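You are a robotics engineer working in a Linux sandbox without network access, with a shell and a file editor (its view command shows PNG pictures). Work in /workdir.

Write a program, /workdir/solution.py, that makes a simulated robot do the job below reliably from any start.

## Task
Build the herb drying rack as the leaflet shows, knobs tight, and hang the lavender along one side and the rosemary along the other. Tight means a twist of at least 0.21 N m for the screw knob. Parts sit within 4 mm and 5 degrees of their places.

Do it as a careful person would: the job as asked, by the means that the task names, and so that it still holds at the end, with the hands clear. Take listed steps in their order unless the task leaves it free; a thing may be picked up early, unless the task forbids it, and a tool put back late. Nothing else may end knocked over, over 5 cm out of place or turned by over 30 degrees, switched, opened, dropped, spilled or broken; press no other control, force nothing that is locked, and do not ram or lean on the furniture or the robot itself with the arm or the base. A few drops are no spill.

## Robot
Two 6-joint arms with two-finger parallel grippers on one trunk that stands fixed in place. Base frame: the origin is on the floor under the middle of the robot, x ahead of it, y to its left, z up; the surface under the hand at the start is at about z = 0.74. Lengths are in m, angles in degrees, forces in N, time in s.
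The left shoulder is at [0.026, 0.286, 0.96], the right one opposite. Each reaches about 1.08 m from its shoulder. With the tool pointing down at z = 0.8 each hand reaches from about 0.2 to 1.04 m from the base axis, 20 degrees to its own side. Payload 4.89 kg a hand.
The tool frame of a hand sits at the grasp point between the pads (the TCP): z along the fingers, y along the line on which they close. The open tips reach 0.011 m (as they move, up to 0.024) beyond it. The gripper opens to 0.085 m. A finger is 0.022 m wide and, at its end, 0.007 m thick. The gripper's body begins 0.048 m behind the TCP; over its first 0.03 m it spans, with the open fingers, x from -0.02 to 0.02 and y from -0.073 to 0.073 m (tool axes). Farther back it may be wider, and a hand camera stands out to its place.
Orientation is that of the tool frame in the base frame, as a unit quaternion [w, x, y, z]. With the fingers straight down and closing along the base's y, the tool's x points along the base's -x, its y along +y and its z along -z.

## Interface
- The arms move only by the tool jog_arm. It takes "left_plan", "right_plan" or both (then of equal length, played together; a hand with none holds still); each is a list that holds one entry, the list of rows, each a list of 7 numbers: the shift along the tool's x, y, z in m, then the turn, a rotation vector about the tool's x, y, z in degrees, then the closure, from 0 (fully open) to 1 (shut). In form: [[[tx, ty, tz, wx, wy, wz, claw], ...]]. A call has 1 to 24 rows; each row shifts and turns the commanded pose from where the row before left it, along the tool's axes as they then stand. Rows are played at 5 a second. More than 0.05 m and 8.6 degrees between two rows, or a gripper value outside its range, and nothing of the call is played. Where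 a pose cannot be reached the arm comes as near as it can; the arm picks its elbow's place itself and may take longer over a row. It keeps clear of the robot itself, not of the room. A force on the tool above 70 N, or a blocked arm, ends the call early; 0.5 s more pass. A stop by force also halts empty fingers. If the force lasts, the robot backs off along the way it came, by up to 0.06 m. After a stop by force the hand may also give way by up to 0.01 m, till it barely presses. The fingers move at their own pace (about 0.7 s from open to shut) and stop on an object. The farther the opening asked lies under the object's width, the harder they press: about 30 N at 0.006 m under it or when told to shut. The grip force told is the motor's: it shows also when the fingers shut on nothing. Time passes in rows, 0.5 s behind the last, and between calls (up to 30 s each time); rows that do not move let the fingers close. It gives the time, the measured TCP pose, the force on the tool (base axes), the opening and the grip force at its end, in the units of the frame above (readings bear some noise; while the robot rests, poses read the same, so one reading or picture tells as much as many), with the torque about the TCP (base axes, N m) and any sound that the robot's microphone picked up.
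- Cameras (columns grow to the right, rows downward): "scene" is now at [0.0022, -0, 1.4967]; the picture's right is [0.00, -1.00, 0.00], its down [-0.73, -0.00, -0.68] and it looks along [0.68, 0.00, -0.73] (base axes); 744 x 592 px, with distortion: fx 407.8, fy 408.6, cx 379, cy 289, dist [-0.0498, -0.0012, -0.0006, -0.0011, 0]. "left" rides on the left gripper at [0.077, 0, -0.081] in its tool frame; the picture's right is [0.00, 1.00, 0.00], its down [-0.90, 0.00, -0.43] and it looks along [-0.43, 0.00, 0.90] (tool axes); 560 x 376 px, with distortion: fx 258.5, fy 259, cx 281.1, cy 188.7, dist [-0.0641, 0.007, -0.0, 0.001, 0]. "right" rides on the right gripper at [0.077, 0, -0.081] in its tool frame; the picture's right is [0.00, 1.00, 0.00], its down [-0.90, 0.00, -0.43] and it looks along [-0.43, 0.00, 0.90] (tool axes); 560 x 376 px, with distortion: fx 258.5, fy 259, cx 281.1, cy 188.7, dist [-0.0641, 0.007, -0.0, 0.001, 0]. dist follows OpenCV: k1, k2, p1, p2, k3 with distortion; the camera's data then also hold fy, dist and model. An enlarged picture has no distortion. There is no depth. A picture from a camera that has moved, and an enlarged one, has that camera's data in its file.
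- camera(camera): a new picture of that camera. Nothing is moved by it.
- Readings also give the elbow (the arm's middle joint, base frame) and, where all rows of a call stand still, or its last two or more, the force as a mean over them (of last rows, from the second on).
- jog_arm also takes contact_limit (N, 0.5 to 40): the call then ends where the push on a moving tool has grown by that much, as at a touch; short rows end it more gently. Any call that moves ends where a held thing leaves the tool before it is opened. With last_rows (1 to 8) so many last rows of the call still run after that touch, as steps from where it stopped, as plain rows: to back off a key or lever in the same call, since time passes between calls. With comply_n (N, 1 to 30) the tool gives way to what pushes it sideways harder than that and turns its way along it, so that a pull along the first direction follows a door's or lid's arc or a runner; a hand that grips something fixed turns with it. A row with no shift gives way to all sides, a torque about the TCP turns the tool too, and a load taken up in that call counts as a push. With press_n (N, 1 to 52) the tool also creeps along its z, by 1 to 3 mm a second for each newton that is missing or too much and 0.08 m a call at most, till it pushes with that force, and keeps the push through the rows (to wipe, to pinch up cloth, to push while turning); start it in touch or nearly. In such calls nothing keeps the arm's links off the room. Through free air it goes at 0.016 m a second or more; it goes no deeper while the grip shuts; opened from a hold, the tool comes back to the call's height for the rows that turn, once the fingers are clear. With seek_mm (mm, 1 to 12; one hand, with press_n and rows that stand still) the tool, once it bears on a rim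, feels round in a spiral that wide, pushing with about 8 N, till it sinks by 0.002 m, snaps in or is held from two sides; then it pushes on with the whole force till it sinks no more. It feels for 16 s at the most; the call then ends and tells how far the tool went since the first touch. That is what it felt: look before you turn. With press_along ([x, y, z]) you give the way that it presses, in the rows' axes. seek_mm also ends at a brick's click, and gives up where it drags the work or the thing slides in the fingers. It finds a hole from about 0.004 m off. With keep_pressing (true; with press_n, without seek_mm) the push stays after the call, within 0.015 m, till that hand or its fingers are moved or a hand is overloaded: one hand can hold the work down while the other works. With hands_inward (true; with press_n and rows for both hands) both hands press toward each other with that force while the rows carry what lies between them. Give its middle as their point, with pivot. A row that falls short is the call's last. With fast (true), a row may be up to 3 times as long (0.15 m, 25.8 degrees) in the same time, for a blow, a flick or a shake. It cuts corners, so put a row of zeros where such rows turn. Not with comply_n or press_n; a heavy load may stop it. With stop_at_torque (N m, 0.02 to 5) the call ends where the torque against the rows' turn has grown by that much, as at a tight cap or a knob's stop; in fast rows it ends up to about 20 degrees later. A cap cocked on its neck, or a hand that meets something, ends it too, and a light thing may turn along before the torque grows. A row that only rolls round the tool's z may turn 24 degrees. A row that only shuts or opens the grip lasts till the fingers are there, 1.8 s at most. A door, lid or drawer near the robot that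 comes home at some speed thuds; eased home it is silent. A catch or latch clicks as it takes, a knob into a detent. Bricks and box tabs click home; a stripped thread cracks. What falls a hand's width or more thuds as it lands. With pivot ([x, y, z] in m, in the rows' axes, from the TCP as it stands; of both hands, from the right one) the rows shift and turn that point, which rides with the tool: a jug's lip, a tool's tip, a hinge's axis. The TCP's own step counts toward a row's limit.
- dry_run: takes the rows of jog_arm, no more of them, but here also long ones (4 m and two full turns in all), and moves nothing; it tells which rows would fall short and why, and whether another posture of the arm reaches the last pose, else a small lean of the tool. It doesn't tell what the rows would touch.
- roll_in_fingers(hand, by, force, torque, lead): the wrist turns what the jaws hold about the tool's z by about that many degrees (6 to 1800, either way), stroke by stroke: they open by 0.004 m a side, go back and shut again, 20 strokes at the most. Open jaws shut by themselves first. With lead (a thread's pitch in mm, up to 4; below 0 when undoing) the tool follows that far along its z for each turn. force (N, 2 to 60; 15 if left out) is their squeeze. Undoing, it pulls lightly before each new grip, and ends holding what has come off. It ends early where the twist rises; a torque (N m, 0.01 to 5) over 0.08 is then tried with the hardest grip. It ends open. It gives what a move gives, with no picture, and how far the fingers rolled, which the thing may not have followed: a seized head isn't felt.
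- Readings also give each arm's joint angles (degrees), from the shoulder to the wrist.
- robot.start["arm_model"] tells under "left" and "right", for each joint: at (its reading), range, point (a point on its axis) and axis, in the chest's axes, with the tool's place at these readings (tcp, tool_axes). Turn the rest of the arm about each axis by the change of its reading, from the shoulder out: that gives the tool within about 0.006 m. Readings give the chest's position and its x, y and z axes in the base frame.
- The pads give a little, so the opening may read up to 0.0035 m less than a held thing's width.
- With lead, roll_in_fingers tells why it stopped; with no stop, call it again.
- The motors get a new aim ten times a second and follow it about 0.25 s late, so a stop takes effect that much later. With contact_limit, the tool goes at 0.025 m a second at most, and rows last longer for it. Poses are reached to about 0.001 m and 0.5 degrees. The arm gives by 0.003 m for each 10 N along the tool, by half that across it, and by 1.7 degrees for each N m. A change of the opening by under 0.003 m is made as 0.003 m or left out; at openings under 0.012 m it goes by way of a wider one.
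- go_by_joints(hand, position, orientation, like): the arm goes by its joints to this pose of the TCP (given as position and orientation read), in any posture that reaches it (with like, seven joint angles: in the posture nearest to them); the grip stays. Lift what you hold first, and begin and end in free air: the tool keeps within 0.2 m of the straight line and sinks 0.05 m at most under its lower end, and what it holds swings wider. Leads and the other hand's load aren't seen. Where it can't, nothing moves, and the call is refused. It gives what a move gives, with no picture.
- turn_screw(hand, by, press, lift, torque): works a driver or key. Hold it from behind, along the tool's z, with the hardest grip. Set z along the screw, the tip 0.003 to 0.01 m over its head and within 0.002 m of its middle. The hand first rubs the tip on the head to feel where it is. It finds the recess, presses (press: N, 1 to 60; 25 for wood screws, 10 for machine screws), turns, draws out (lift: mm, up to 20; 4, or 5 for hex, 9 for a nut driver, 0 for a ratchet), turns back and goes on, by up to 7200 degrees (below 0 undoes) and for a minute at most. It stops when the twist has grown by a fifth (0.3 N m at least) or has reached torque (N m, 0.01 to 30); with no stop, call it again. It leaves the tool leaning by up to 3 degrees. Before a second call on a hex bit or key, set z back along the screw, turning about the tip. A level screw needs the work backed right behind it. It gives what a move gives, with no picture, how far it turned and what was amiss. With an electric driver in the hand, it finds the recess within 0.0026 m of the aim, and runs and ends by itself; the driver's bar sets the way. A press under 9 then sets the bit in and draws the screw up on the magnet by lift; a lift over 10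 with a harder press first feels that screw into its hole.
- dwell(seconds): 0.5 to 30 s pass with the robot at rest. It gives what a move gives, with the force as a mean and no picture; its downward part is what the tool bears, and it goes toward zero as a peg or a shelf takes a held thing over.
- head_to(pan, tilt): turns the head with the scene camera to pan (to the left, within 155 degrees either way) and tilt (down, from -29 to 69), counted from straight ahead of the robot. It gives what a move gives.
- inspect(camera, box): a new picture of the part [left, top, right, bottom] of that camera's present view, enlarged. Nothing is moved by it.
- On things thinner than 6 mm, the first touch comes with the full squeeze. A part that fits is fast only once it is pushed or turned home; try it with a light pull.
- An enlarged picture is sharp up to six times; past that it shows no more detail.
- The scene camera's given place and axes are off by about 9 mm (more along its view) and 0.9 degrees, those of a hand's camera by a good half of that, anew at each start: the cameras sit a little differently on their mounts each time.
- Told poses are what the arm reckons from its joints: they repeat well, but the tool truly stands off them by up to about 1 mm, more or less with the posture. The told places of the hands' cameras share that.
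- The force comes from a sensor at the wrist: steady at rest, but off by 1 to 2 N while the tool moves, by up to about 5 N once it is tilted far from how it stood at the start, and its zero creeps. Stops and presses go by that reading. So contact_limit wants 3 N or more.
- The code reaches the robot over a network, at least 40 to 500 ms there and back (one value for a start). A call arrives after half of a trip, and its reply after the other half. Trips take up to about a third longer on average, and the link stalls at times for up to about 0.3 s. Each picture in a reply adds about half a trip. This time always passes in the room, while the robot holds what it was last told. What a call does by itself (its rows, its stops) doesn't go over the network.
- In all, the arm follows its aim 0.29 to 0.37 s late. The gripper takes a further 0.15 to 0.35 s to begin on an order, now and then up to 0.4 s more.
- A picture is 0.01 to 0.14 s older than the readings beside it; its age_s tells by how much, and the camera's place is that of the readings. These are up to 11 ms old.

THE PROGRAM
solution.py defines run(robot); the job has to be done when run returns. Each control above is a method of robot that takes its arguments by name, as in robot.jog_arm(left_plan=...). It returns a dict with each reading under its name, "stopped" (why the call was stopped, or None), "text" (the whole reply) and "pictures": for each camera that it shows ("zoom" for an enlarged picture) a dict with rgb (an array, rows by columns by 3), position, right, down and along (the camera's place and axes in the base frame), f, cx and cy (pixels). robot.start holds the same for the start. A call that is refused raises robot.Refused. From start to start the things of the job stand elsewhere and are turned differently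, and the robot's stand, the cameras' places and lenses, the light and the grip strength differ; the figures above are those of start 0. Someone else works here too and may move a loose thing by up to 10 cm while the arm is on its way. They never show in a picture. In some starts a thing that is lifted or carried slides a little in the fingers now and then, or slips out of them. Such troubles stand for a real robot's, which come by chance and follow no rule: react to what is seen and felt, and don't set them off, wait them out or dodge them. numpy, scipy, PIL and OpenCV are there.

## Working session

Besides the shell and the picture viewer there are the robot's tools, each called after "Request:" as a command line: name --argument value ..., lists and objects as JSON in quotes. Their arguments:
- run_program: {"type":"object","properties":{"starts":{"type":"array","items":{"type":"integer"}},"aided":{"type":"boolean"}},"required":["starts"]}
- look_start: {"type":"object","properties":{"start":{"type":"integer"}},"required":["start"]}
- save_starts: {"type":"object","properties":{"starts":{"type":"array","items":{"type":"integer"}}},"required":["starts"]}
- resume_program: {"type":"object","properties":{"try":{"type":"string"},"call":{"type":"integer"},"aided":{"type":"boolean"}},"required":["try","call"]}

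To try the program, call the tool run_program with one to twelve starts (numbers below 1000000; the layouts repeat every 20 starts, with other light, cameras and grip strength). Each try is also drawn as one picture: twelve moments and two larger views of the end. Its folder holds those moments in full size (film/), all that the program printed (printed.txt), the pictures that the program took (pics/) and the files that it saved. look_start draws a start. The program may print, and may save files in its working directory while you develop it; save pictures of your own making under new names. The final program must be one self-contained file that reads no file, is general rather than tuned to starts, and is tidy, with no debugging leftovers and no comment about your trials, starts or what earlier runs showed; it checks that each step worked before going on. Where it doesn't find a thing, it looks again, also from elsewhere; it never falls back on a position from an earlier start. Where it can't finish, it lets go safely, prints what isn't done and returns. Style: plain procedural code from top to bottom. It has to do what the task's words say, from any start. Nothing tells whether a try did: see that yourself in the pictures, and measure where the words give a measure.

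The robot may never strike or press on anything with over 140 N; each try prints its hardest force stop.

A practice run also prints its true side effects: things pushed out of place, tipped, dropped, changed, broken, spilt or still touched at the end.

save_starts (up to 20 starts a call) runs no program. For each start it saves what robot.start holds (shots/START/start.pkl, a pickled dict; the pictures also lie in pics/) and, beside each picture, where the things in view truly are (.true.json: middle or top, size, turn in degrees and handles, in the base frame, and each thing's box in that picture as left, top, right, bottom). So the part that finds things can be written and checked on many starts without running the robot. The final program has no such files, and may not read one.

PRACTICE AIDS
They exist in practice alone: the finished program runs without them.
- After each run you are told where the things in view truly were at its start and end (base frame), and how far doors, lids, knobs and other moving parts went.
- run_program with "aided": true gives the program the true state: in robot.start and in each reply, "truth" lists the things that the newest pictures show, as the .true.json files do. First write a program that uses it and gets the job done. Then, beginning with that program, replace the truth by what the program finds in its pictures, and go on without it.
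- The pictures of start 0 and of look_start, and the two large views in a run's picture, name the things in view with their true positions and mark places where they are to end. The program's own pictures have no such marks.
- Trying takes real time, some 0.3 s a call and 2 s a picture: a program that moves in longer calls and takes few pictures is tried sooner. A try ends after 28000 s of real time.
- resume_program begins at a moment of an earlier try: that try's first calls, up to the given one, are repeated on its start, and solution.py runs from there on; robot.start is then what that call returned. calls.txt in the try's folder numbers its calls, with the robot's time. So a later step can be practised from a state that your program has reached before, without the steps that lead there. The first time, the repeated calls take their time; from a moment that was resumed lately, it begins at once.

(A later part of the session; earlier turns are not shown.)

```bash
cd /workdir; ls; wc -l src/*.py; cat mk.sh; cat src/a_head.py src/b_motion.py
```

```text
__pycache__
dev
mk.sh
mont.py
pics
runs
shots
solution.py
src
start0
sub.py
tab.py
   81 src/a_head.py
  222 src/b_motion.py
  342 src/c_vision.py
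  129 src/d_finding.py
  879 src/e_steps.py
   26 src/x_exp.py
   23 src/x_head.py
   41 src/z_debug.py
 1743 total
#!/bin/bash
# mk.sh [extra]: debug build
cd /workdir/src; cat a_head.py b_motion.py c_vision.py d_finding.py e_steps.py z_debug.py ${1:+x_head.py} $1 > ../solution.py; python3 -m py_compile ../solution.py
"""Builds the herb drying rack and hangs the herbs on it.

The left hand builds the rack.  The right hand lifts each bunch by the lower end of its collar, and the left hand
takes it over by the upper end and hangs it.  Parts are found by their colour, then measured by fitting their edges.
Lengths are in m and angles in degrees.  Heights of parts count from the part's own top unless a name says otherwise.
"""
import re

import cv2
import numpy as np
from scipy.optimize import least_squares
from scipy.spatial.transform import Rotation

# The robot.
HANDS = ("left", "right")
OPEN = 0.085
UP = np.array([0.0, 0.0, 1.0])
SHOULDERS = {"left": np.array([0.06, 0.42, 0.96]), "right": np.array([0.06, -0.42, 0.96])}
WRIST, WRIST_REACH, WRIST_YAW, RACK_REACH = 0.24, 0.905, 155, 0.85
CAMERA_PLACE = np.array([0.077, 0.0, -0.0812])
CAMERA_AXES = np.array([[0.0, 1.0, 0.0], [-0.90226, 0.0, -0.4312], [-0.4312, 0.0, 0.90226]])
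MOUNT_SPREADS = [0.004, 0.004, 0.004, 0.4, 0.4, 0.4]
# Balls that cover the gripper's body, the wrist and the camera: x, y, z in the tool's frame, and the radius.
HAND_BALLS = [(0, -0.036, -0.06, 0.028), (0, 0.036, -0.06, 0.028), (0, 0, -0.1, 0.043), (0, 0, -0.15, 0.045),
              (0, 0, -0.2, 0.055), (0, 0, -0.25, 0.07), (0.045, 0, -0.11, 0.035), (0.085, 0, -0.1, 0.035)]

# The table's rough height and the stretch of it that is searched, and the parts.
TABLE, TABLE_LOW, TABLE_HIGH = 0.74, (0.3, -0.65), (1.05, 0.8)
TRAY_FLOOR, LEAFLET_BEHIND_TRAY, LEAFLET_SLOPE, LEAFLET_HEIGHT = 0.004, 0.012, 0.25, 0.3
BASE_SIZE = (0.310, 0.120, 0.030)
RECESS_AT, RECESS_DEPTH = 0.055, 0.004
SOCKET_AT, SOCKET_DEPTH = 0.126, 0.0235
DISH_SIZE = (0.100, 0.058, 0.018)
POST_SIDE, POST_LENGTH, STUD_LENGTH = 0.022, 0.186, 0.0235
RAIL_SIZE = (0.284, 0.058, 0.012)
SLOTS_AT, POCKET_AT, POCKET_DEPTH = (-0.0615, -0.0135, 0.0345, 0.0825), 0.016, 0.003
KNOB_HEIGHT, BOSS_HEIGHT, BOSS_RADIUS, KNOB_TORQUE, TIGHT_ENOUGH = 0.021, 0.004, 0.008, 0.3, 0.24
COLLAR_RADIUS, COLLAR_LENGTH, NECK_RADIUS, BUNCH_LENGTH = 0.0099, 0.018, 0.0043, 0.143
# The force with which a bunch is held, so that two hands at once do not crush it, and the openings that may be asked
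# for that.  Asked for a wider one, the jaws may overlook the collar and drive on to that opening.
GENTLE_FORCE, GENTLE_OPENINGS, JAW_STIFFNESS = 9.0, (0.0143, 0.0156), 4500
HERBS, LONG = ("lavender", "rosemary"), ("dish", "post", "rail")
# The names of parts while they lie on their side, and of those that stand on their head.
LYING = {"post": "lying post", "knob": "lying knob", "lavender": "lavender", "rosemary": "rosemary"}
STANDING, UPTURNED = "standing bunch", "upturned knob"
# The tool's axes in the frame of a lying part that it takes from above.
ACROSS = np.array([[0.0, 0.0, -1.0], [0.0, -1.0, 0.0], [-1.0, 0.0, 0.0]])
# A part that gets this far under its place without a touch has nothing beneath it.
NOT_BORNE = -0.006

# For each kind of part: the middle and the half sizes of its box, and how wide it is between the fingers.
EXTENTS = {"base": ((0, 0, -0.015), (0.155, 0.06, 0.015)), "dish": ((0, 0, -0.009), (0.05, 0.029, 0.009)),
           "post": ((0, 0, -0.081), (0.011, 0.011, 0.105)), "rail": ((0, 0, -0.006), (0.142, 0.029, 0.006)),
           "knob": ((0, 0, -0.0105), (0.014, 0.014, 0.0105)),
           **{herb: ((0, 0, -0.072), (0.016, 0.016, 0.072)) for herb in HERBS}}
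WIDTHS = {"dish": 0.058, "post": 0.022, "rail": 0.058, "knob": 0.0275, "lavender": 0.0194, "rosemary": 0.0194}
EXTENTS.update({name: EXTENTS[kind] for kind, name in LYING.items()}, **{UPTURNED: EXTENTS["knob"]})
WIDTHS.update({name: WIDTHS[kind] for kind, name in LYING.items()}, **{UPTURNED: 2 * BOSS_RADIUS})
LENGTHS = {"lying post": POST_LENGTH, "lying knob": KNOB_HEIGHT - BOSS_HEIGHT}
# How far the left hand's finger tips reach down each part.
DEPTHS = {"dish": 0.012, "post": 0.035, "rail": 0.0095, "knob": 0.0165, "lavender": 0.0095, "rosemary": 0.0095}

# Colours as hue, width of hue, least strength and least brightness; the cell size of views from above.
COLOURS = {"brown": (-38, 22, 0.12, 25), "wood": (-65, 16, 0.22, 45), "green": (-125, 34, 0.12, 0),
           "purple": (72, 28, 0.2, 0), "blue": (133, 30, 0.12, 0)}
CELL = 0.0025
# The least colour score with which a part counts as seen from close by.
LEAST_SCORES = {"base": 0.1, "dish": 0.26, "post": 0.2, "rail": 0.1, "knob": 0.36, "lavender": 0.26, "rosemary": 0.26,
                "lying post": 0.25, "lying knob": 0.28}

# What is known while the program runs: the robot, its last reply, each hand's aim, the cameras' errors, the parts.
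S = {}


class Trouble(Exception):
    """A step did not work out this time."""


class Missing(Exception):
    """A step cannot be done."""


# ---------------------------------------------------------------------------------------------------------- geometry
# A pose is a pair: a place and a matrix of axes.

def turn(vector):
    """The rotation by a rotation vector."""
    return cv2.Rodrigues(np.radians(np.asarray(vector, float)))[0]


def turn_between(a, b):
    """The rotation vector, in the axes a, that turns them into the axes b."""
    return Rotation.from_matrix(a.T @ b).as_rotvec(degrees=True)


def flat(x, y, z, yaw):
    return np.array([x, y, z]), turn([0, 0, yaw])


def down(yaw):
    """Tool axes with the fingers down; at yaw 0 they close along y and the camera is on the robot's side."""
    return turn([0, 0, yaw]) @ np.diag([-1.0, 1.0, -1.0])


def yaw_of(axes):
    return np.degrees(np.arctan2(-axes[0, 1], axes[1, 1]))


def lean_of(axes):
    return np.degrees(np.arccos(min(1.0, abs(axes[2, 2]))))


def fold(angle, period, middle=0.0):
    return (angle - middle + period / 2) % period - period / 2 + middle


def at(pose, points):
    """Points given in a pose's own frame, seen from outside."""
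    return np.asarray(points, float) @ pose[1].T + pose[0]


def within(pose, points):
    return (np.asarray(points, float) - pose[0]) @ pose[1]


def chain(a, b):
    return at(a, b[0]), a[1] @ b[1]


def inverse(pose):
    return -pose[0] @ pose[1], pose[1].T


def nudged(pose, change):
    """The pose shifted along and turned about its own axes."""
    return chain(pose, (change[:3], turn(change[3:6])))


def corners(middle, half):
    return np.asarray(middle) + np.array([[a, b, c] for a in (-1, 1) for b in (-1, 1) for c in (-1, 1)]) * half


def gap(a, b):
    """The level distance between two places."""
    return float(np.hypot(a[0] - b[0], a[1] - b[1]))


# ------------------------------------------------------------------------------------------------------------ motion

def told_tool(hand):
    w, x, y, z = S["reply"][hand + "_orientation"]
    return np.array(S["reply"][hand + "_position"]), Rotation.from_quat([x, y, z, w]).as_matrix()


def tool(hand):
    """The tool's pose, made to agree with the pose of its camera in the newest picture."""
    place, axes = told_tool(hand)
    shift, twist = S["bias"][hand]
    return place + shift, twist @ axes


def opening(hand):
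    return S["reply"][hand + "_grip_width"]


def squeeze(hand):
    return S["reply"][hand + "_gripper_force"]


def push(hand):
    """The force against the finger tips."""
    return -np.array(S["reply"][hand + "_wrist_force"]) @ tool(hand)[1][:, 2]


def tip_reach(width):
    """How far the finger tips reach beyond the tool's point at this opening."""
    return np.sqrt(0.0568 ** 2 - (width / 2 - 0.0055) ** 2) - 0.0324


def tilt_and_yaw(axes):
    """A tool's axes as a tilt about a level axis and a yaw that lies inside the wrist's range."""
    pivot = np.cross(-UP, axes[:, 2])
    tilt = pivot / max(np.linalg.norm(pivot), 1e-9) * np.degrees(np.arccos(np.clip(-axes[2, 2], -1, 1)))
    return np.r_[tilt[:2], fold(yaw_of(turn(-tilt) @ axes), 360, -20)]


def rows_through(hand, poses, step):
    """Rows from the hand's aim through the poses."""
    rows, (place, axes) = [], S["aim"][hand]
    for goal in poses:
        first, last = np.r_[place, tilt_and_yaw(axes)], np.r_[goal[0], tilt_and_yaw(goal[1])]
        way = last - first
        count = np.ceil(max(np.linalg.norm(way[:3]) / step, np.linalg.norm(way[3:]) / min(7.0, 400 * step), 1))
        for x, y, z, tilt_x, tilt_y, yaw in np.linspace(first, last, int(count) + 1)[1:]:
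            new = np.array([x, y, z]), turn([tilt_x, tilt_y, 0]) @ down(yaw)
            rows.append([*((new[0] - place) @ axes), *turn_between(axes, new[1])])
            place, axes = new
    return rows


def play(plans, **options):
    """Plays rows of six numbers for one hand or both.  Tells whether they ran to their end."""
    count = max(len(rows) for rows in plans.values())
    for first in range(0, count, 24):
        part = {hand: (rows + [[0.0] * 6] * count)[first:min(count, first + 24)] for hand, rows in plans.items()}
        S["reply"] = S["robot"].jog_arm(**options, **{
            hand + "_plan": [[[float(v) for v in row] + [S["claw"][hand]] for row in rows]]
            for hand, rows in part.items()})
        for hand, rows in part.items():
            aim = S["aim"][hand]
            for row in rows:
                aim = nudged(aim, np.array(row))
            error = np.r_[within(aim, tool(hand)[0]), turn_between(aim[1], tool(hand)[1])]
            lost = S["reply"]["stopped"] or "press_n" in options
            S["aim"][hand] = tool(hand) if lost else nudged(aim, 0.25 * error * (np.abs(rows).max() > 0))
            log_move(hand, options)  #DBG
        if S["reply"]["stopped"]:
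            return False
    return True


def set_opening(hand, width):
    S["claw"][hand] = float(np.clip(1 - width / OPEN, 0, 1))


def move(hand, *poses, width=None, step=0.045):
    """Goes through the poses in free air."""
    if width is not None:
        set_opening(hand, width)
    if not play({hand: rows_through(hand, poses, step) + [[0.0] * 6]}):
        raise Trouble(f"the {hand} hand was stopped: {S['reply']['stopped']}")
    if np.linalg.norm(tool(hand)[0] - poses[-1][0]) > 0.006:
        raise Trouble(f"the {hand} hand fell short of its goal")


def feel(hand, *poses, limit=4.0, step=0.005):
    """Goes slowly through the poses.  Tells whether it met something on the way."""
    return not play({hand: rows_through(hand, poses, step)}, contact_limit=limit)


def grip(hand, width):
    set_opening(hand, width)
    play({hand: [[0.0] * 6]})
    return opening(hand)


def raised(pose, by):
    return pose[0] + by * UP, pose[1]


def drawn_back(pose, by):
    return pose[0] - by * pose[1][:, 2], pose[1]


def at_height(pose, z):
    return np.array([pose[0][0], pose[0][1], z]), pose[1]


def reachable(hand, pose):
    return np.linalg.norm(pose[0] - WRIST * pose[1][:, 2] - SHOULDERS[hand]) < WRIST_REACH


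def leaned(hand, pose):
    """The pose, leaned outward as far as the arm needs in order to reach it."""
    out = (pose[0] - SHOULDERS[hand]) * [1, 1, 0]
    for angle in range(40):
        axes = turn(angle * np.cross(out, UP) / np.linalg.norm(out)) @ pose[1]
        if reachable(hand, (pose[0], axes)):
            return pose[0], axes
    raise Trouble(f"a place is out of the {hand} arm's reach")


def clearance(pose, width):
    """How far a hand at this pose stays from the leaflet, from the rack and from the space under the rack."""
    balls = np.array(HAND_BALLS + [(0, s * (width / 2 + out), z, radius) for s in (-1, 1) for out, z, radius in (
        (0.002, tip_reach(width) - 0.011, 0.01), (0.012, -0.025, 0.016))])
    places, (tray, half) = at(pose, balls[:, :3]), S["tray"]
    heights = places[:, 2] - S["table"]
    leaflet = tray[0][0] + half[0] + LEAFLET_BEHIND_TRAY + LEAFLET_SLOPE * heights
    room = [np.maximum(leaflet - places[:, 0], heights - LEAFLET_HEIGHT)]
    for (kind, _), part in [*S["placed"].items()] + [(("base", 0), S["base"])] * bool(S["base"]):
        middle, half = EXTENTS[kind]
        local = within(part, places) - middle
        room.append(np.linalg.norm(np.maximum(np.c_[np.abs(local[:, :2]), local[:, 2]] - half, 0), axis=1))
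    return (np.array(room) - balls[:, 3]).min()


def travel(hand, goal, height, width=None):
    """Goes up, across at no less than the height over the table, and down to the goal."""
    z = S["table"] + height
    poses = [at_height(pose, z) for pose in (S["aim"][hand], goal) if pose[0][2] < z - 0.002]
    move(hand, *[leaned(hand, pose) for pose in poses + [goal]], width=width)


def park(*hands):
    """Takes the hands up and aside, out of the scene camera's view."""
    plans = {}
    for hand in hands:
        goal = np.array([0.4, 0.5 * np.sign(SHOULDERS[hand][1]), S["table"] + 0.41]), down(0)
        start = at_height(S["aim"][hand], max(S["aim"][hand][0][2], S["table"] + 0.3))
        plans[hand] = rows_through(hand, [leaned(hand, start), goal], 0.045) + [[0.0] * 6]
    play(plans)
```

```bash
cd /workdir; cat src/c_vision.py
```

```text
# ---------------------------------------------------------------------------------------------------------- pictures

def pose_of(shot):
    u, _, vt = np.linalg.svd(np.array([shot["right"], shot["down"], shot["along"]]).T)
    return np.array(shot["position"]), u @ vt


def look(camera, points=None):
    """An undistorted picture, enlarged so that it just shows the points."""
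    lens = S["lens"][camera]
    height, width = lens["rgb"].shape[:2]
    box = np.array([0, 0, width, height])
    if points is not None:
        told = S["scene"] if camera == "scene" else chain(tool(camera), (CAMERA_PLACE, CAMERA_AXES.T))
        seen = within(nudged(told, S["error"][camera]), np.reshape(points, (-1, 3)))
        xy = np.clip(seen[:, :2] / np.maximum(seen[:, 2:], 0.02), -1.3, 1.3)
        uv = xy * (1 + lens["dist"][0] * (xy ** 2).sum(1, keepdims=True)) * lens["f"] + [lens["cx"], lens["cy"]]
        size = box[2:] * np.clip(((np.ptp(uv, axis=0) + 8) / box[2:]).max(), 1 / 6, 1)
        corner = np.clip((uv.min(0) + uv.max(0) - size) / 2, 0, box[2:] - size)
        box = np.r_[corner, corner + size]
    reply = S["robot"].inspect(camera=camera, box=[int(round(v)) for v in box])
    log_truth(reply)  #DBG
    shot = reply["pictures"]["zoom"]
    pic = {"camera": camera, "told": pose_of(shot), "rgb": shot["rgb"], "f": shot["f"],
           "middle": np.array([shot["cx"], shot["cy"]])}
    pic["pose"] = nudged(pic["told"], S["error"][camera])
    if camera == "scene":
        S["scene"] = pic["told"]
    else:
        pic["tool"] = chain(pic["told"], inverse((CAMERA_PLACE, CAMERA_AXES.T)))
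        pic["opening"] = opening(camera)
        place, axes = told_tool(camera)
        S["bias"][camera] = pic["tool"][0] - place, pic["tool"][1] @ axes.T
    log_pic(pic)  #DBG
    return pic


def project(pic, points, pose=None):
    seen = within(pose or pic["pose"], points)
    return seen[..., :2] / np.maximum(seen[..., 2:], 1e-3) * pic["f"] + pic["middle"]


def sample(image, uv):
    uv = uv.astype(np.float32)
    return cv2.remap(image, uv[..., 0], uv[..., 1], cv2.INTER_LINEAR, borderMode=cv2.BORDER_REPLICATE)


def covered(pic, bodies):
    """A mask of what lies behind these bodies, each given by points that span it."""
    mask = np.zeros(pic["rgb"].shape[:2], np.uint8)
    for points in bodies:
        cv2.fillConvexPoly(mask, cv2.convexHull(project(pic, points).clip(-5000, 5000).astype(np.int32)), 1)
    return cv2.dilate(mask, np.ones((5, 5)))


def in_view(pic, points, past_fingers=True):
    """Which of the points lie in the picture and are not hidden by the camera's own gripper or by what it holds."""
    uv = project(pic, points)
    seen = ((uv > 3) & (uv < np.array(pic["rgb"].shape[1::-1]) - 4)).all(-1)
    if "held" in pic:
        seen &= sample(pic["held"], uv[None])[0] == 0
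    if "tool" in pic and past_fingers:
        eye, local = within(pic["tool"], pic["pose"][0]), within(pic["tool"], points)
        half, tip = pic["opening"] / 2, tip_reach(pic["opening"])
        slant = (half - 0.0055) / (tip + 0.0324)
        for x in (0.018, 0.011, 0.0, -0.011):
            share = (eye[0] - x) / np.maximum(eye[0] - local[..., 0], 1e-6)
            y = np.abs(eye[1] + share * (local[..., 1] - eye[1])) - half
            back = tip - eye[2] - share * (local[..., 2] - eye[2])
            finger = (x < 0.012) & (back > -0.001) & (y > 0.0005) & (y < 0.009 + 0.4 * back)
            linkage = (back > 0.033) & (y > -0.0005 - slant * (back - 0.036)) & (y < back - 0.008)
            seen &= ~((share < 1) & (finger | linkage))
    return seen


# ------------------------------------------------------------------------------------------------------ edge fitting
# An outline is an array of short strokes, each a pair of points on an edge of the part.

def line(a, b, count, trim=0.1):
    a, b = np.array(a, float), np.array(b, float)
    points = a + (b - a) * np.linspace(trim, 1 - trim, count)[:, None]
    return np.stack([points, points + (b - a) / np.linalg.norm(b - a) * 1e-4], 1)


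def ring(middle, radius, count, first=0.0, last=360.0):
    angles = np.radians(first + (last - first) * (np.arange(count)[:, None] + 0.5) / count + [0, 0.5])
    return middle + radius * np.stack([np.cos(angles), np.sin(angles), 0 * angles], -1)


def frame(middle, half_x, half_y, count_x, count_y, trim=0.1):
    ends = middle + np.array([[-1, -1, 0], [1, -1, 0], [1, 1, 0], [-1, 1, 0], [-1, -1, 0]]) * [half_x, half_y, 0]
    return np.concatenate([line(ends[k], ends[k + 1], (count_x, count_y)[k % 2], trim) for k in range(4)])


def flanks(eye, radius, top, bottom, count):
    """The two lines where an upright cylinder turns out of sight."""
    away = np.arctan2(eye[1], eye[0])
    spread = np.arccos(min(1.0, radius / max(np.hypot(eye[0], eye[1]), 1e-6)))
    feet = [radius * np.array([np.cos(away + s * spread), np.sin(away + s * spread), 0]) for s in (-1, 1)]
    return np.concatenate([line(foot + top * UP, foot + bottom * UP, count) for foot in feet])


def edges_near(pic, strokes, normals, reach):
    """The offsets, in pixels along each stroke's normal, and the strengths of the likeliest edges near it."""
    if "smooth" not in pic:
        pic["smooth"] = cv2.GaussianBlur(12 * np.sqrt(pic["rgb"].astype(np.float32) + 4), (0, 0), 0.9)
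    steps = np.arange(-np.ceil(reach) - 1.5, np.ceil(reach) + 1.6, 0.5)
    across = strokes[:, :1] + normals[:, None] * steps[:, None]
    along = normals[:, None, ::-1] * [1, -1]
    profile = np.mean([sample(pic["smooth"], across + k * along) for k in (-3, -1, 1, 3)], 0)
    slope = np.linalg.norm(profile[:, 2:] - profile[:, :-2], axis=2)
    a, b, c = slope[:, :-2], slope[:, 1:-1], slope[:, 2:]
    strength = ((b > a) & (b >= c) & (b > 1.6)) * b / (b + 5)
    offset = steps[2:-2] + np.clip(0.25 * (a - c) / np.minimum(a - 2 * b + c, -1e-6), -0.5, 0.5)
    likeliest = np.argsort(-strength * np.exp(-(steps[2:-2] / reach) ** 2), axis=1)[:, :10]
    return np.take_along_axis(offset, likeliest, 1), np.take_along_axis(strength, likeliest, 1)


def matches(offsets, strengths, shifts, width=1.0):
    """How well each stroke, once it is shifted, matches each of the edges near it."""
    return strengths / (1 + ((offsets - shifts[..., None]) / (1.5 * width)) ** 2) ** 2


def best_of_many(offsets, strengths, slopes, gain):
    """Scatters guesses widely, then ever more narrowly around the best of them.  Gives the very best."""
    dice, count = np.random.default_rng(0), slopes.shape[1]
    guesses = np.r_[np.zeros((1, count)), 1.3 * dice.normal(size=(1500, count))]
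    offsets, strengths = offsets.astype(np.float32), strengths.astype(np.float32)
    for width in (3.0, 2.2, 1.6, 1.2, 1.0):
        match = matches(offsets, strengths, (guesses @ slopes.T).astype(np.float32), width).max(2)
        best = guesses[np.argsort(0.5 * (guesses ** 2).sum(1) - gain * match.sum(1))[:40]]
        scatter = np.linalg.cholesky(np.linalg.inv(slopes.T @ slopes / len(slopes) / width ** 2 + np.eye(count)))
        guesses = np.r_[best, np.repeat(best, 14, 0) + 0.7 * dice.normal(size=(560, count)) @ scatter.T]
    return best[0]


def fit_edges(pics, model, spreads, past_fingers=True):
    """Finds the numbers, each expected within its spread of zero, that lay a model's outlines on the pictures' edges.

    model(numbers) gives for each picture the outline and the camera's pose.  Gives the numbers, their support (the
    share of the visible strokes that lie on an edge, in the worst picture), and a merit by which fits are compared.
    """
    spreads, numbers = np.array(spreads, float), np.zeros(len(spreads))
    for wide in (True, False, False):
        found, models = [], [model((numbers + step) * spreads) for step in np.r_[[0 * numbers], np.eye(len(numbers)) / 50]]
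        for pic, shapes in zip(pics, zip(*models)):
            (outline, pose), (uv, *moved) = shapes[0], [project(pic, *shape) for shape in shapes]
            normals = (uv[:, 1] - uv[:, 0])[:, ::-1] * [-1, 1]
            normals /= np.linalg.norm(normals, axis=1, keepdims=True) + 1e-12
            slopes = 50 * ((np.array(moved) - uv)[:, :, 0] * normals).sum(2).T
            noise = 0.4 + 0.00015 * pic["f"] / np.median(np.linalg.norm(outline[:, 0] - pose[0], axis=1))
            reach = np.clip(3 * np.percentile(np.linalg.norm(slopes, axis=1), 90) * wide, 2 + 4 * noise, 90)
            offsets, strengths = edges_near(pic, uv, normals, reach)
            seen = in_view({**pic, "pose": pose}, outline[:, 0], past_fingers)
            found.append((offsets / noise, strengths * seen[:, None], slopes / noise, seen))
        offsets, strengths, slopes, seen = (np.concatenate(part) for part in zip(*found))
        gain, rows = min(1.0, 40 / max(seen.sum(), 1)), np.arange(len(seen))
        change = best_of_many(offsets, strengths, slopes, 1.5 * gain) if wide else 0 * numbers
        for _ in range(4):
            match = matches(offsets, strengths, slopes @ change)
            nearest = rows, match.argmax(1)
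            weighted = slopes.T * 1.5 * gain * match[nearest]
            change = np.linalg.solve(weighted @ slopes + np.eye(len(numbers)), weighted @ offsets[nearest] - numbers)
        numbers = numbers + change
    on_edge = ((np.abs(offsets - (slopes @ change)[:, None]) < 1.6) & (strengths > 0)).any(1)
    merit = (match[nearest].sum() - 0.3 * seen.sum()) * min(1.0, 40 / len(seen)) * 1.5 - 0.5 * numbers @ numbers
    log_fit(pics, [project(pic, *shape) for pic, shape in zip(pics, model(numbers * spreads))], on_edge, seen)  #DBG
    shares = np.split(on_edge, np.cumsum([len(entry[3]) for entry in found])[:-1])
    return numbers * spreads, min(hit.sum() / max(entry[3].sum(), 12) for hit, entry in zip(shares, found)), merit


def fit_part(pics, outline, starts, spreads):
    """The pose of a part that fits the pictures best, sought near each of the starts, and the share on its edges.

    outline(eye) is the part's outline as seen from a place in its own frame.
    """
    def fit(pose, spreads):
        shapes = [outline(within(pose, pic["pose"][0])) for pic in pics]
        change, support, merit = fit_edges(
            pics, lambda v: [(at(nudged(pose, v), shape), pic["pose"]) for shape, pic in zip(shapes, pics)], spreads)
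        return nudged(pose, change), support, merit

    fits = [fit(start, spreads) for start in starts]
    part, support, merit = max([fits[0][:2] + (fits[0][2] + 1,)] + fits[1:], key=lambda fit: fit[2])
    log_job(pics, outline, starts, spreads, part, support, merit)  #DBG
    return part, support


def around(pose, *steps):
    """The pose nudged by all combinations of the steps, given for each of its six freedoms; the least nudge first."""
    changes = np.stack(np.meshgrid(*steps, *[[0]] * (6 - len(steps))), -1).reshape(-1, 6)
    order = np.linalg.norm(changes * [1, 1, 1, 0.001, 0.001, 0.001], axis=1).argsort()
    return [nudged(pose, change) for change in changes[order]]


def lying(shift, spin):
    """Spreads for a part that rests flat at a known height."""
    return [shift, shift, 0.0003, 0.05, 0.05, spin]


# ---------------------------------------------------------------------------------------------- outlines of the parts

def pad_outline(width):
    half, tip, strokes = width / 2, tip_reach(width), []
    slant = np.array([0.066, tip + 0.081]) / np.hypot(0.066, tip + 0.081)
    crest_x, crest_z = 0.006 + 0.005 * slant[1], tip - 0.005 + 0.005 * slant[0]
    for inner, rubber, outer in np.outer((-1, 1), half + np.array([0, 0.0015, 0.0065])):
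        strokes += [line((-0.006, inner, tip), (0.006, inner, tip), 10),
                    line((-0.011, inner, tip - 0.005), (-0.011, inner, tip - 0.022), 10),
                    line((0.011, outer, tip - 0.005), (0.011, outer, tip - 0.0375), 10),
                    line((0.011, rubber, tip - 0.005), (0.011, rubber, tip - 0.0375), 8),
                    line((crest_x, inner, crest_z), (crest_x, outer, crest_z), 8, 0.2),
                    line((0.011, rubber, tip - 0.0375), (0.011, outer, tip - 0.0375), 5, 0.2)]
    return np.concatenate(strokes)


def box_outline(eye, size, top, foot, rounding, counts):
    """For each side of a box its foot where the side faces the eye, and else its top."""
    half, strokes = np.array(size) / 2, []
    for axis, side in ((0, -1), (0, 1), (1, -1), (1, 1)):
        out, along = side * np.eye(3)[axis], np.eye(3)[1 - axis] * (half[1 - axis] - rounding)
        middle = out * half[axis] + UP * (foot if eye @ out - half[axis] > 0.02 * eye[2] else top)
        strokes.append(line(middle - along, middle + along, counts[axis], 0.03))
    return np.concatenate(strokes)


def base_outline(eye):
    """The sides, and the sockets and recesses that are still empty."""
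    strokes = [box_outline(eye, BASE_SIZE, 0.0, foot, 0.002, (9, 13)) for foot in (0.0, -BASE_SIZE[2])]
    for side in (-1, 1):
        if ("post", side) not in S["placed"]:
            strokes.append(frame((side * SOCKET_AT, 0, 0), 0.0113, 0.0113, 5, 5, 0.15))
        if ("dish", side) not in S["placed"]:
            strokes.append(frame((side * RECESS_AT, 0, 0), 0.0513, 0.0303, 8, 5))
    return np.concatenate(strokes)


def dish_outline(eye):
    return box_outline(eye, DISH_SIZE, -0.0004, 0.004 - DISH_SIZE[2], 0.007, (12, 16))


def post_outline(eye):
    """The top and the two long edges that bound the shaft; the origin is the middle of the wooden top."""
    half = POST_SIDE / 2
    feet = np.array([[-1, -1, 0], [1, -1, 0], [1, 1, 0], [-1, 1, 0]]) * (half - 0.0002)
    bearing = fold(np.degrees(np.arctan2(feet[:, 1] - eye[1], feet[:, 0] - eye[0])), 360,
                   np.degrees(np.arctan2(-eye[1], -eye[0])))
    strokes = [frame((0, 0, -0.0003), half - 0.0002, half - 0.0002, 6, 6, 0.15), stud_outline(eye)]
    if np.hypot(eye[0], eye[1]) > 0.03:
        strokes += [line(foot, foot - 0.15 * UP, 12, 0.03) for foot in feet[[bearing.argmin(), bearing.argmax()]]]
    return np.concatenate(strokes)


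def stud_outline(eye):
    """The tip, and the flanks down to where the rail begins; the origin is that of the post."""
    away = np.degrees(np.arctan2(eye[1], eye[0]))
    return np.concatenate([ring(STUD_LENGTH * UP, 0.002, 6, away + 135, away + 225),
                           ring(STUD_LENGTH * UP, 0.002, 4, away - 60, away + 60),
                           flanks(eye, 0.003, STUD_LENGTH - 0.001, RAIL_SIZE[2] + 0.001, 6)])


def held_post_outline(eye):
    """What the hand's camera, on the post's -x side, sees of it between and below the fingers."""
    half = POST_SIDE / 2 - 0.0002
    strokes = [line((x, -0.009, z), (x, 0.009, z), 12, 0) for x, z in (
        (half, -0.0003), (-half, -0.0003), (-half, 0.0012 - POST_LENGTH))]
    strokes += [line((-half, y, -0.045), (-half, y, 0.01 - POST_LENGTH), 10, 0) for y in (-half, half)]
    return np.concatenate(strokes + [stud_outline(eye), ring(STUD_LENGTH * UP, 0.002, 8)])


def rail_outline(eye):
    length, half = RAIL_SIZE[0] / 2, RAIL_SIZE[1] / 2
    strokes = []
    for s in (-1, 1):
        stops = sorted([-length, length] + [s * x + t for x in SLOTS_AT for t in (-0.006, 0.006)])
        strokes += [line((s * length, -half, 0), (s * length, half, 0), 8), ring((s * SOCKET_AT, 0, 0), 0.00375, 12)]
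        strokes += [line((a, s * half, 0), (b, s * half, 0), 6) for a, b in zip(stops[::2], stops[1::2])]
        for x in s * np.array(SLOTS_AT):
            strokes += [line((x - 0.011, s * 0.005, 0), (x + 0.011, s * 0.005, 0), 4, 0.15),
                        line((x - 0.006, s * 0.0096, -POCKET_DEPTH), (x + 0.006, s * 0.0096, -POCKET_DEPTH), 2, 0.3)]
            for t in (-1, 1):
                strokes += [line((x + t * 0.011, s * 0.005, 0), (x + t * 0.011, s * 0.027, 0), 3, 0.2),
                            line((x + t * 0.006, s * 0.0096, -POCKET_DEPTH),
                                 (x + t * 0.006, s * 0.027, -POCKET_DEPTH), 3, 0.2)]
    return np.concatenate(strokes)


def rail_end_outline(side):
    """An outline of just one end of the rail, with the hole for the stud."""
    def outline(eye):
        ends = frame((side * (RAIL_SIZE[0] / 2 - 0.022), 0, 0), 0.022, RAIL_SIZE[1] / 2, 12, 12, 0.04)
        return np.concatenate([ends[side * ends[:, 0, 0] > RAIL_SIZE[0] / 2 - 0.043],
                               ring((side * SOCKET_AT, 0, 0), 0.00375, 8)])
    return outline


def knob_outline(eye):
    """The edge of the top, and those stretches of the belly and of the foot that face the eye."""
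    away, slant = np.degrees(np.arctan2(eye[1], eye[0])), max(np.hypot(eye[0], eye[1]) / abs(eye[2]), 0.1)
    belly, foot = np.degrees(np.arccos([-0.1 / slant, 0.1 / slant]))
    return np.concatenate([ring(-0.0017 * UP, 0.0127, 24), ring(-0.006 * UP, 0.0136, 16, away - belly, away + belly),
                           ring(-0.017 * UP, 0.0132, int(foot / 6), away - foot, away + foot)])


def fallen_knob_outline(eye):
    """Seen from below, the foot and the brass boss with its hole.  From the side, the flanks and the near rims."""
    away, foot = np.degrees(np.arctan2(eye[1], eye[0])), BOSS_HEIGHT - KNOB_HEIGHT
    if -eye[2] > np.hypot(eye[0], eye[1]):
        return np.concatenate([ring(foot * UP, 0.0132, 20), ring(-KNOB_HEIGHT * UP, BOSS_RADIUS, 16),
                               ring(-KNOB_HEIGHT * UP, 0.003, 10)])
    return np.concatenate([flanks(eye, 0.0136, -0.005, foot, 6), flanks(eye, BOSS_RADIUS, foot, -KNOB_HEIGHT, 3),
                           ring(foot * UP, 0.0132, 12, away - 75, away + 75),
                           ring(-KNOB_HEIGHT * UP, BOSS_RADIUS, 8, away - 70, away + 70),
                           ring(-0.0017 * UP, 0.0127, 12, away - 75, away + 75)])


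def lying_post_outline(eye):
    half = POST_SIDE / 2
    shaft = box_outline(eye[::-1] + [POST_LENGTH / 2, 0, 0], (POST_LENGTH, POST_SIDE, POST_SIDE), half, -half, 0.001,
                        (5, 14))[..., ::-1] - POST_LENGTH / 2 * UP
    return np.concatenate([shaft, flanks(eye, 0.003, STUD_LENGTH - 0.001, 0.004, 8)])


def collar_outline(eye):
    """The collar's upper half; the origin is the middle of the collar's end, and the herbs lie along -z."""
    away = np.degrees(np.arctan2(eye[1], eye[0]))
    strokes = [ring(0 * UP, COLLAR_RADIUS, 12, away - 75, away + 75)]
    if eye[2] > 0:
        strokes.append(ring(0 * UP, COLLAR_RADIUS, 16, away + 90, away + 270))
    if np.hypot(eye[0], eye[1]) > 0.03:
        strokes.append(flanks(eye, COLLAR_RADIUS, 0, -COLLAR_LENGTH * 0.6, 6))
    return np.concatenate(strokes)


def bunch_outline(eye):
    """The collar and the neck."""
    away, end = np.degrees(np.arctan2(eye[1], eye[0])), -COLLAR_LENGTH
    strokes = [collar_outline(eye), ring(end * UP, COLLAR_RADIUS - 0.0003, 12, away - 75, away + 75),
               flanks(eye, NECK_RADIUS, end - 0.014, end - 0.03, 8)]
    if eye[2] < end:
        strokes += [ring(end * UP, COLLAR_RADIUS - 0.0003, 5, away + a, away + a + 45) for a in (100, 215)]
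    return np.concatenate(strokes)
```

```bash
cd /workdir; cat src/d_finding.py
```

```text
# ---------------------------------------------------------------------------------------------------- finding by colour

def chroma(rgb):
    """Each pixel's tint as a complex number: how much redder, and how much bluer, than green it is."""
    logs = np.log(cv2.GaussianBlur(rgb.astype(np.float32), (0, 0), 0.8) + 6)
    return logs[..., 0] - logs[..., 1] + 1j * (logs[..., 2] - logs[..., 1])


def grey_point(shot):
    """The tint that the grey table top has in one of the first pictures."""
    pic = {"pose": pose_of(shot), "rgb": shot["rgb"], "f": shot["f"], "middle": np.array([shot["cx"], shot["cy"]])}
    grid = plan_grid((0.45, TABLE_LOW[1]), TABLE_HIGH)[::3, ::3].reshape(-1, 2)
    points = np.c_[grid, np.full(len(grid), TABLE)]
    column, row = project(pic, points[in_view(pic, points)]).astype(int).T
    light = shot["rgb"].max(2)[row, column]
    tint = chroma(shot["rgb"])[row, column][light >= np.median(light)]
    grey = np.median(tint.real) + 1j * np.median(tint.imag)
    for radius in (0.2, 0.12, 0.08):
        grey = tint[np.abs(tint - grey) < radius].mean()
    return grey


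def colour_map(pic, name):
    """How well each pixel matches a colour, from 0 to 1."""
    if name not in pic:
        tint, light = chroma(pic["rgb"]) - S["grey"][pic["camera"]], pic["rgb"].max(2).astype(float)
        if name == "pale":
            match = np.clip((0.22 - np.abs(tint)) / 0.08, 0, 1) * np.clip((light - 40) / 20, 0, 1)
        else:
            hue, width, least, darkest = COLOURS[name]
            match = np.clip(2 - 2 * np.abs(fold(np.angle(tint, deg=True) - hue, 360)) / width, 0, 1)
            match *= np.clip((np.abs(tint) - least) / 0.08, 0, 1) * np.clip((light - darkest) / 15, 0, 1)
        pic[name] = match.astype(np.float32)
    return pic[name]


def plan_grid(low, high):
    return np.stack(np.meshgrid(*(np.arange(a, b, CELL) for a, b in zip(low[:2], high[:2])), indexing="ij"), -1)


def plan_view(pic, colour, grid, z):
    """The colour as seen from straight above, for what lies at the height z.

    What is out of view, or hidden by parts that are in their places, counts a half.
    """
    points = np.dstack([grid, np.full(grid.shape[:2], z)])
    blur = 0.4 * CELL * pic["f"] / max(pic["pose"][0][2] - z, 0.05)
    if colour == "edge":
        logs = cv2.GaussianBlur(np.log(pic["rgb"].max(2).astype(np.float32) + 10), (0, 0), blur + 0.6)
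        slope = np.hypot(*np.gradient(sample(logs, project(pic, points))))
        view = np.clip(cv2.dilate(slope, np.ones((3, 3))) / 0.02 - 1, 0, 1)
    else:
        view = sample(cv2.GaussianBlur(colour_map(pic, colour), (0, 0), blur), project(pic, points))
    rack = covered(pic, [at(pose, corners(*EXTENTS[kind])) for (kind, _), pose in S["placed"].items()])
    return np.where(in_view(pic, points) & (sample(rack, project(pic, points)) == 0), view, 0.5).astype(np.float32)


def patch(half_x, half_y, x=0.0, y=0.0):
    cells = plan_grid((-half_x, -half_y), (half_x, half_y)).reshape(-1, 2)
    return cells - cells.mean(0) + [x, y]


def sides(half_x, half_y, width):
    """Four strips around a rectangle."""
    return [strip for s in (-1, 1) for strip in (patch(half_x, width / 2, 0, s * (half_y + width / 2)),
                                                 patch(width / 2, half_y, s * (half_x + width / 2), 0))]


def pattern(kind):
    """A part's looks, and the yaws to try.

    The looks are layers of (colour, height over the support, weight, points); at a weight under 0 the colour is absent.
    """
    if kind in ("base", "rail"):
        colour, (x, y, z) = ("brown", np.array(BASE_SIZE) / 2) if kind == "base" else ("wood", np.array(RAIL_SIZE) / 2)
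        return ([(colour, z, 1, patch(x / 2, y, s * x / 2)) for s in (-1, 1)]
                + [(colour, z, -1, strip) for strip in sides(x + z / 2, y + z / 2, 0.012)]), range(0, 180, 4)
    if kind == "dish":
        return ([("pale", 0.012, 1, patch(0.046, 0.025)), ("edge", 0.004, -0.4, patch(0.03, 0.01)),
                 ("pale", 0.012, -0.5, np.concatenate(sides(0.053, 0.033, 0.007)))]
                + [("edge", 0.016, 1, strip) for strip in sides(0.048, 0.027, 0.003)]), range(0, 180, 6)
    if kind == "lying post":
        return ([("wood", 0.018, 1, patch(0.042, 0.007, s * 0.045)) for s in (-1, 1)]
                + [("wood", 0.018, -1, strip) for strip in sides(0.1, 0.018, 0.008)]), range(0, 180, 3)
    if kind == "lying knob":
        return [("blue", 0.012, -1, patch(0.009, 0.009)), ("brown", 0.012, 1, patch(0.012, 0.012)),
                ("brown", 0.012, -1, np.concatenate(sides(0.019, 0.019, 0.007)))], [180]
    if kind == "knob":
        return ([("brown", 0.012, 1, patch(0.008, 0.008)), ("wood", 0.012, -1, patch(0.016, 0.016))]
                + [("brown", 0.012, -1, strip) for strip in sides(0.019, 0.019, 0.007)]), [0]
    if kind == "post":
        return ([("wood", z, 1, patch(0.008, 0.008)) for z in (0.01, 0.07, 0.13, 0.183)]
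                + [("wood", z, -1, np.concatenate(sides(h, h, 0.007))) for z, h in ((0, 0.02), (0.186, 0.014))]), [0]
    head, other = ("purple", "green") if kind == "lavender" else ("green", "purple")
    return ([("wood", 0.01, 1, patch(0.008, 0.003, 0.009, s * 0.005)) for s in (-1, 1)]
            + [("wood", 0.01, -1, patch(0.004, 0.008, -0.008)), ("green", 0.01, -1, patch(0.005, 0.003, -0.011)),
               ("pale", 0.011, -1, patch(0.008, 0.002, 0.03)), ("pale", 0.012, -1, patch(0.03, 0.003, 0.07)),
               ("wood", 0.01, -1, np.concatenate([patch(0.012, 0.003, 0.034, s * 0.01) for s in (-1, 1)])),
               (head, 0.014, 1, patch(0.014, 0.008, 0.112)),
               (other, 0.014, -1, patch(0.014, 0.008, 0.112))]), range(0, 360, 4)


def search(pic, kind, low, high, floor):
    """The places between low and high where the picture shows such a part, as (score, x, y, yaw), the best first."""
    layers, yaws = pattern(kind)
    size = int(max(np.linalg.norm(points, axis=1).max() for *_, points in layers) / CELL) + 2
    grid = plan_grid(np.array(low[:2]) - size * CELL, np.array(high[:2]) + size * CELL)
    views = {(colour, z): plan_view(pic, colour, grid, floor + z) for colour, z, *_ in layers}
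    best, best_yaw = np.zeros(grid.shape[:2]), np.zeros(grid.shape[:2])
    for yaw in yaws:
        score = 1.0
        for colour, z, weight, points in layers:
            cells = np.rint(points @ turn([0, 0, yaw])[:2, :2].T / CELL).astype(int)
            first = np.minimum(cells.min(0), 0)
            kernel = np.zeros(np.maximum(cells.max(0), 0) - first + 1, np.float32)
            np.add.at(kernel, tuple((cells - first).T), 1 / len(points))
            share = cv2.filter2D(views[colour, z], -1, kernel, anchor=(int(-first[1]), int(-first[0])))
            score = score * ((weight < 0) + weight * share)
        best_yaw[score > best] = yaw
        best = np.maximum(best, score)
    best, best_yaw, grid = (a[size:-size, size:-size] for a in (best, best_yaw, grid))
    found, apart = [], {"base": 0.1, "rail": 0.1, "dish": 0.05, "post": 0.05, "lying post": 0.05}.get(kind, 0.024)
    while best.max() > 0.1 and len(found) < 10:
        cell = np.unravel_index(best.argmax(), best.shape)
        found.append((best[cell], *grid[cell], best_yaw[cell]))
        best[np.linalg.norm(grid - grid[cell], axis=2) < apart] = 0
    return found
```

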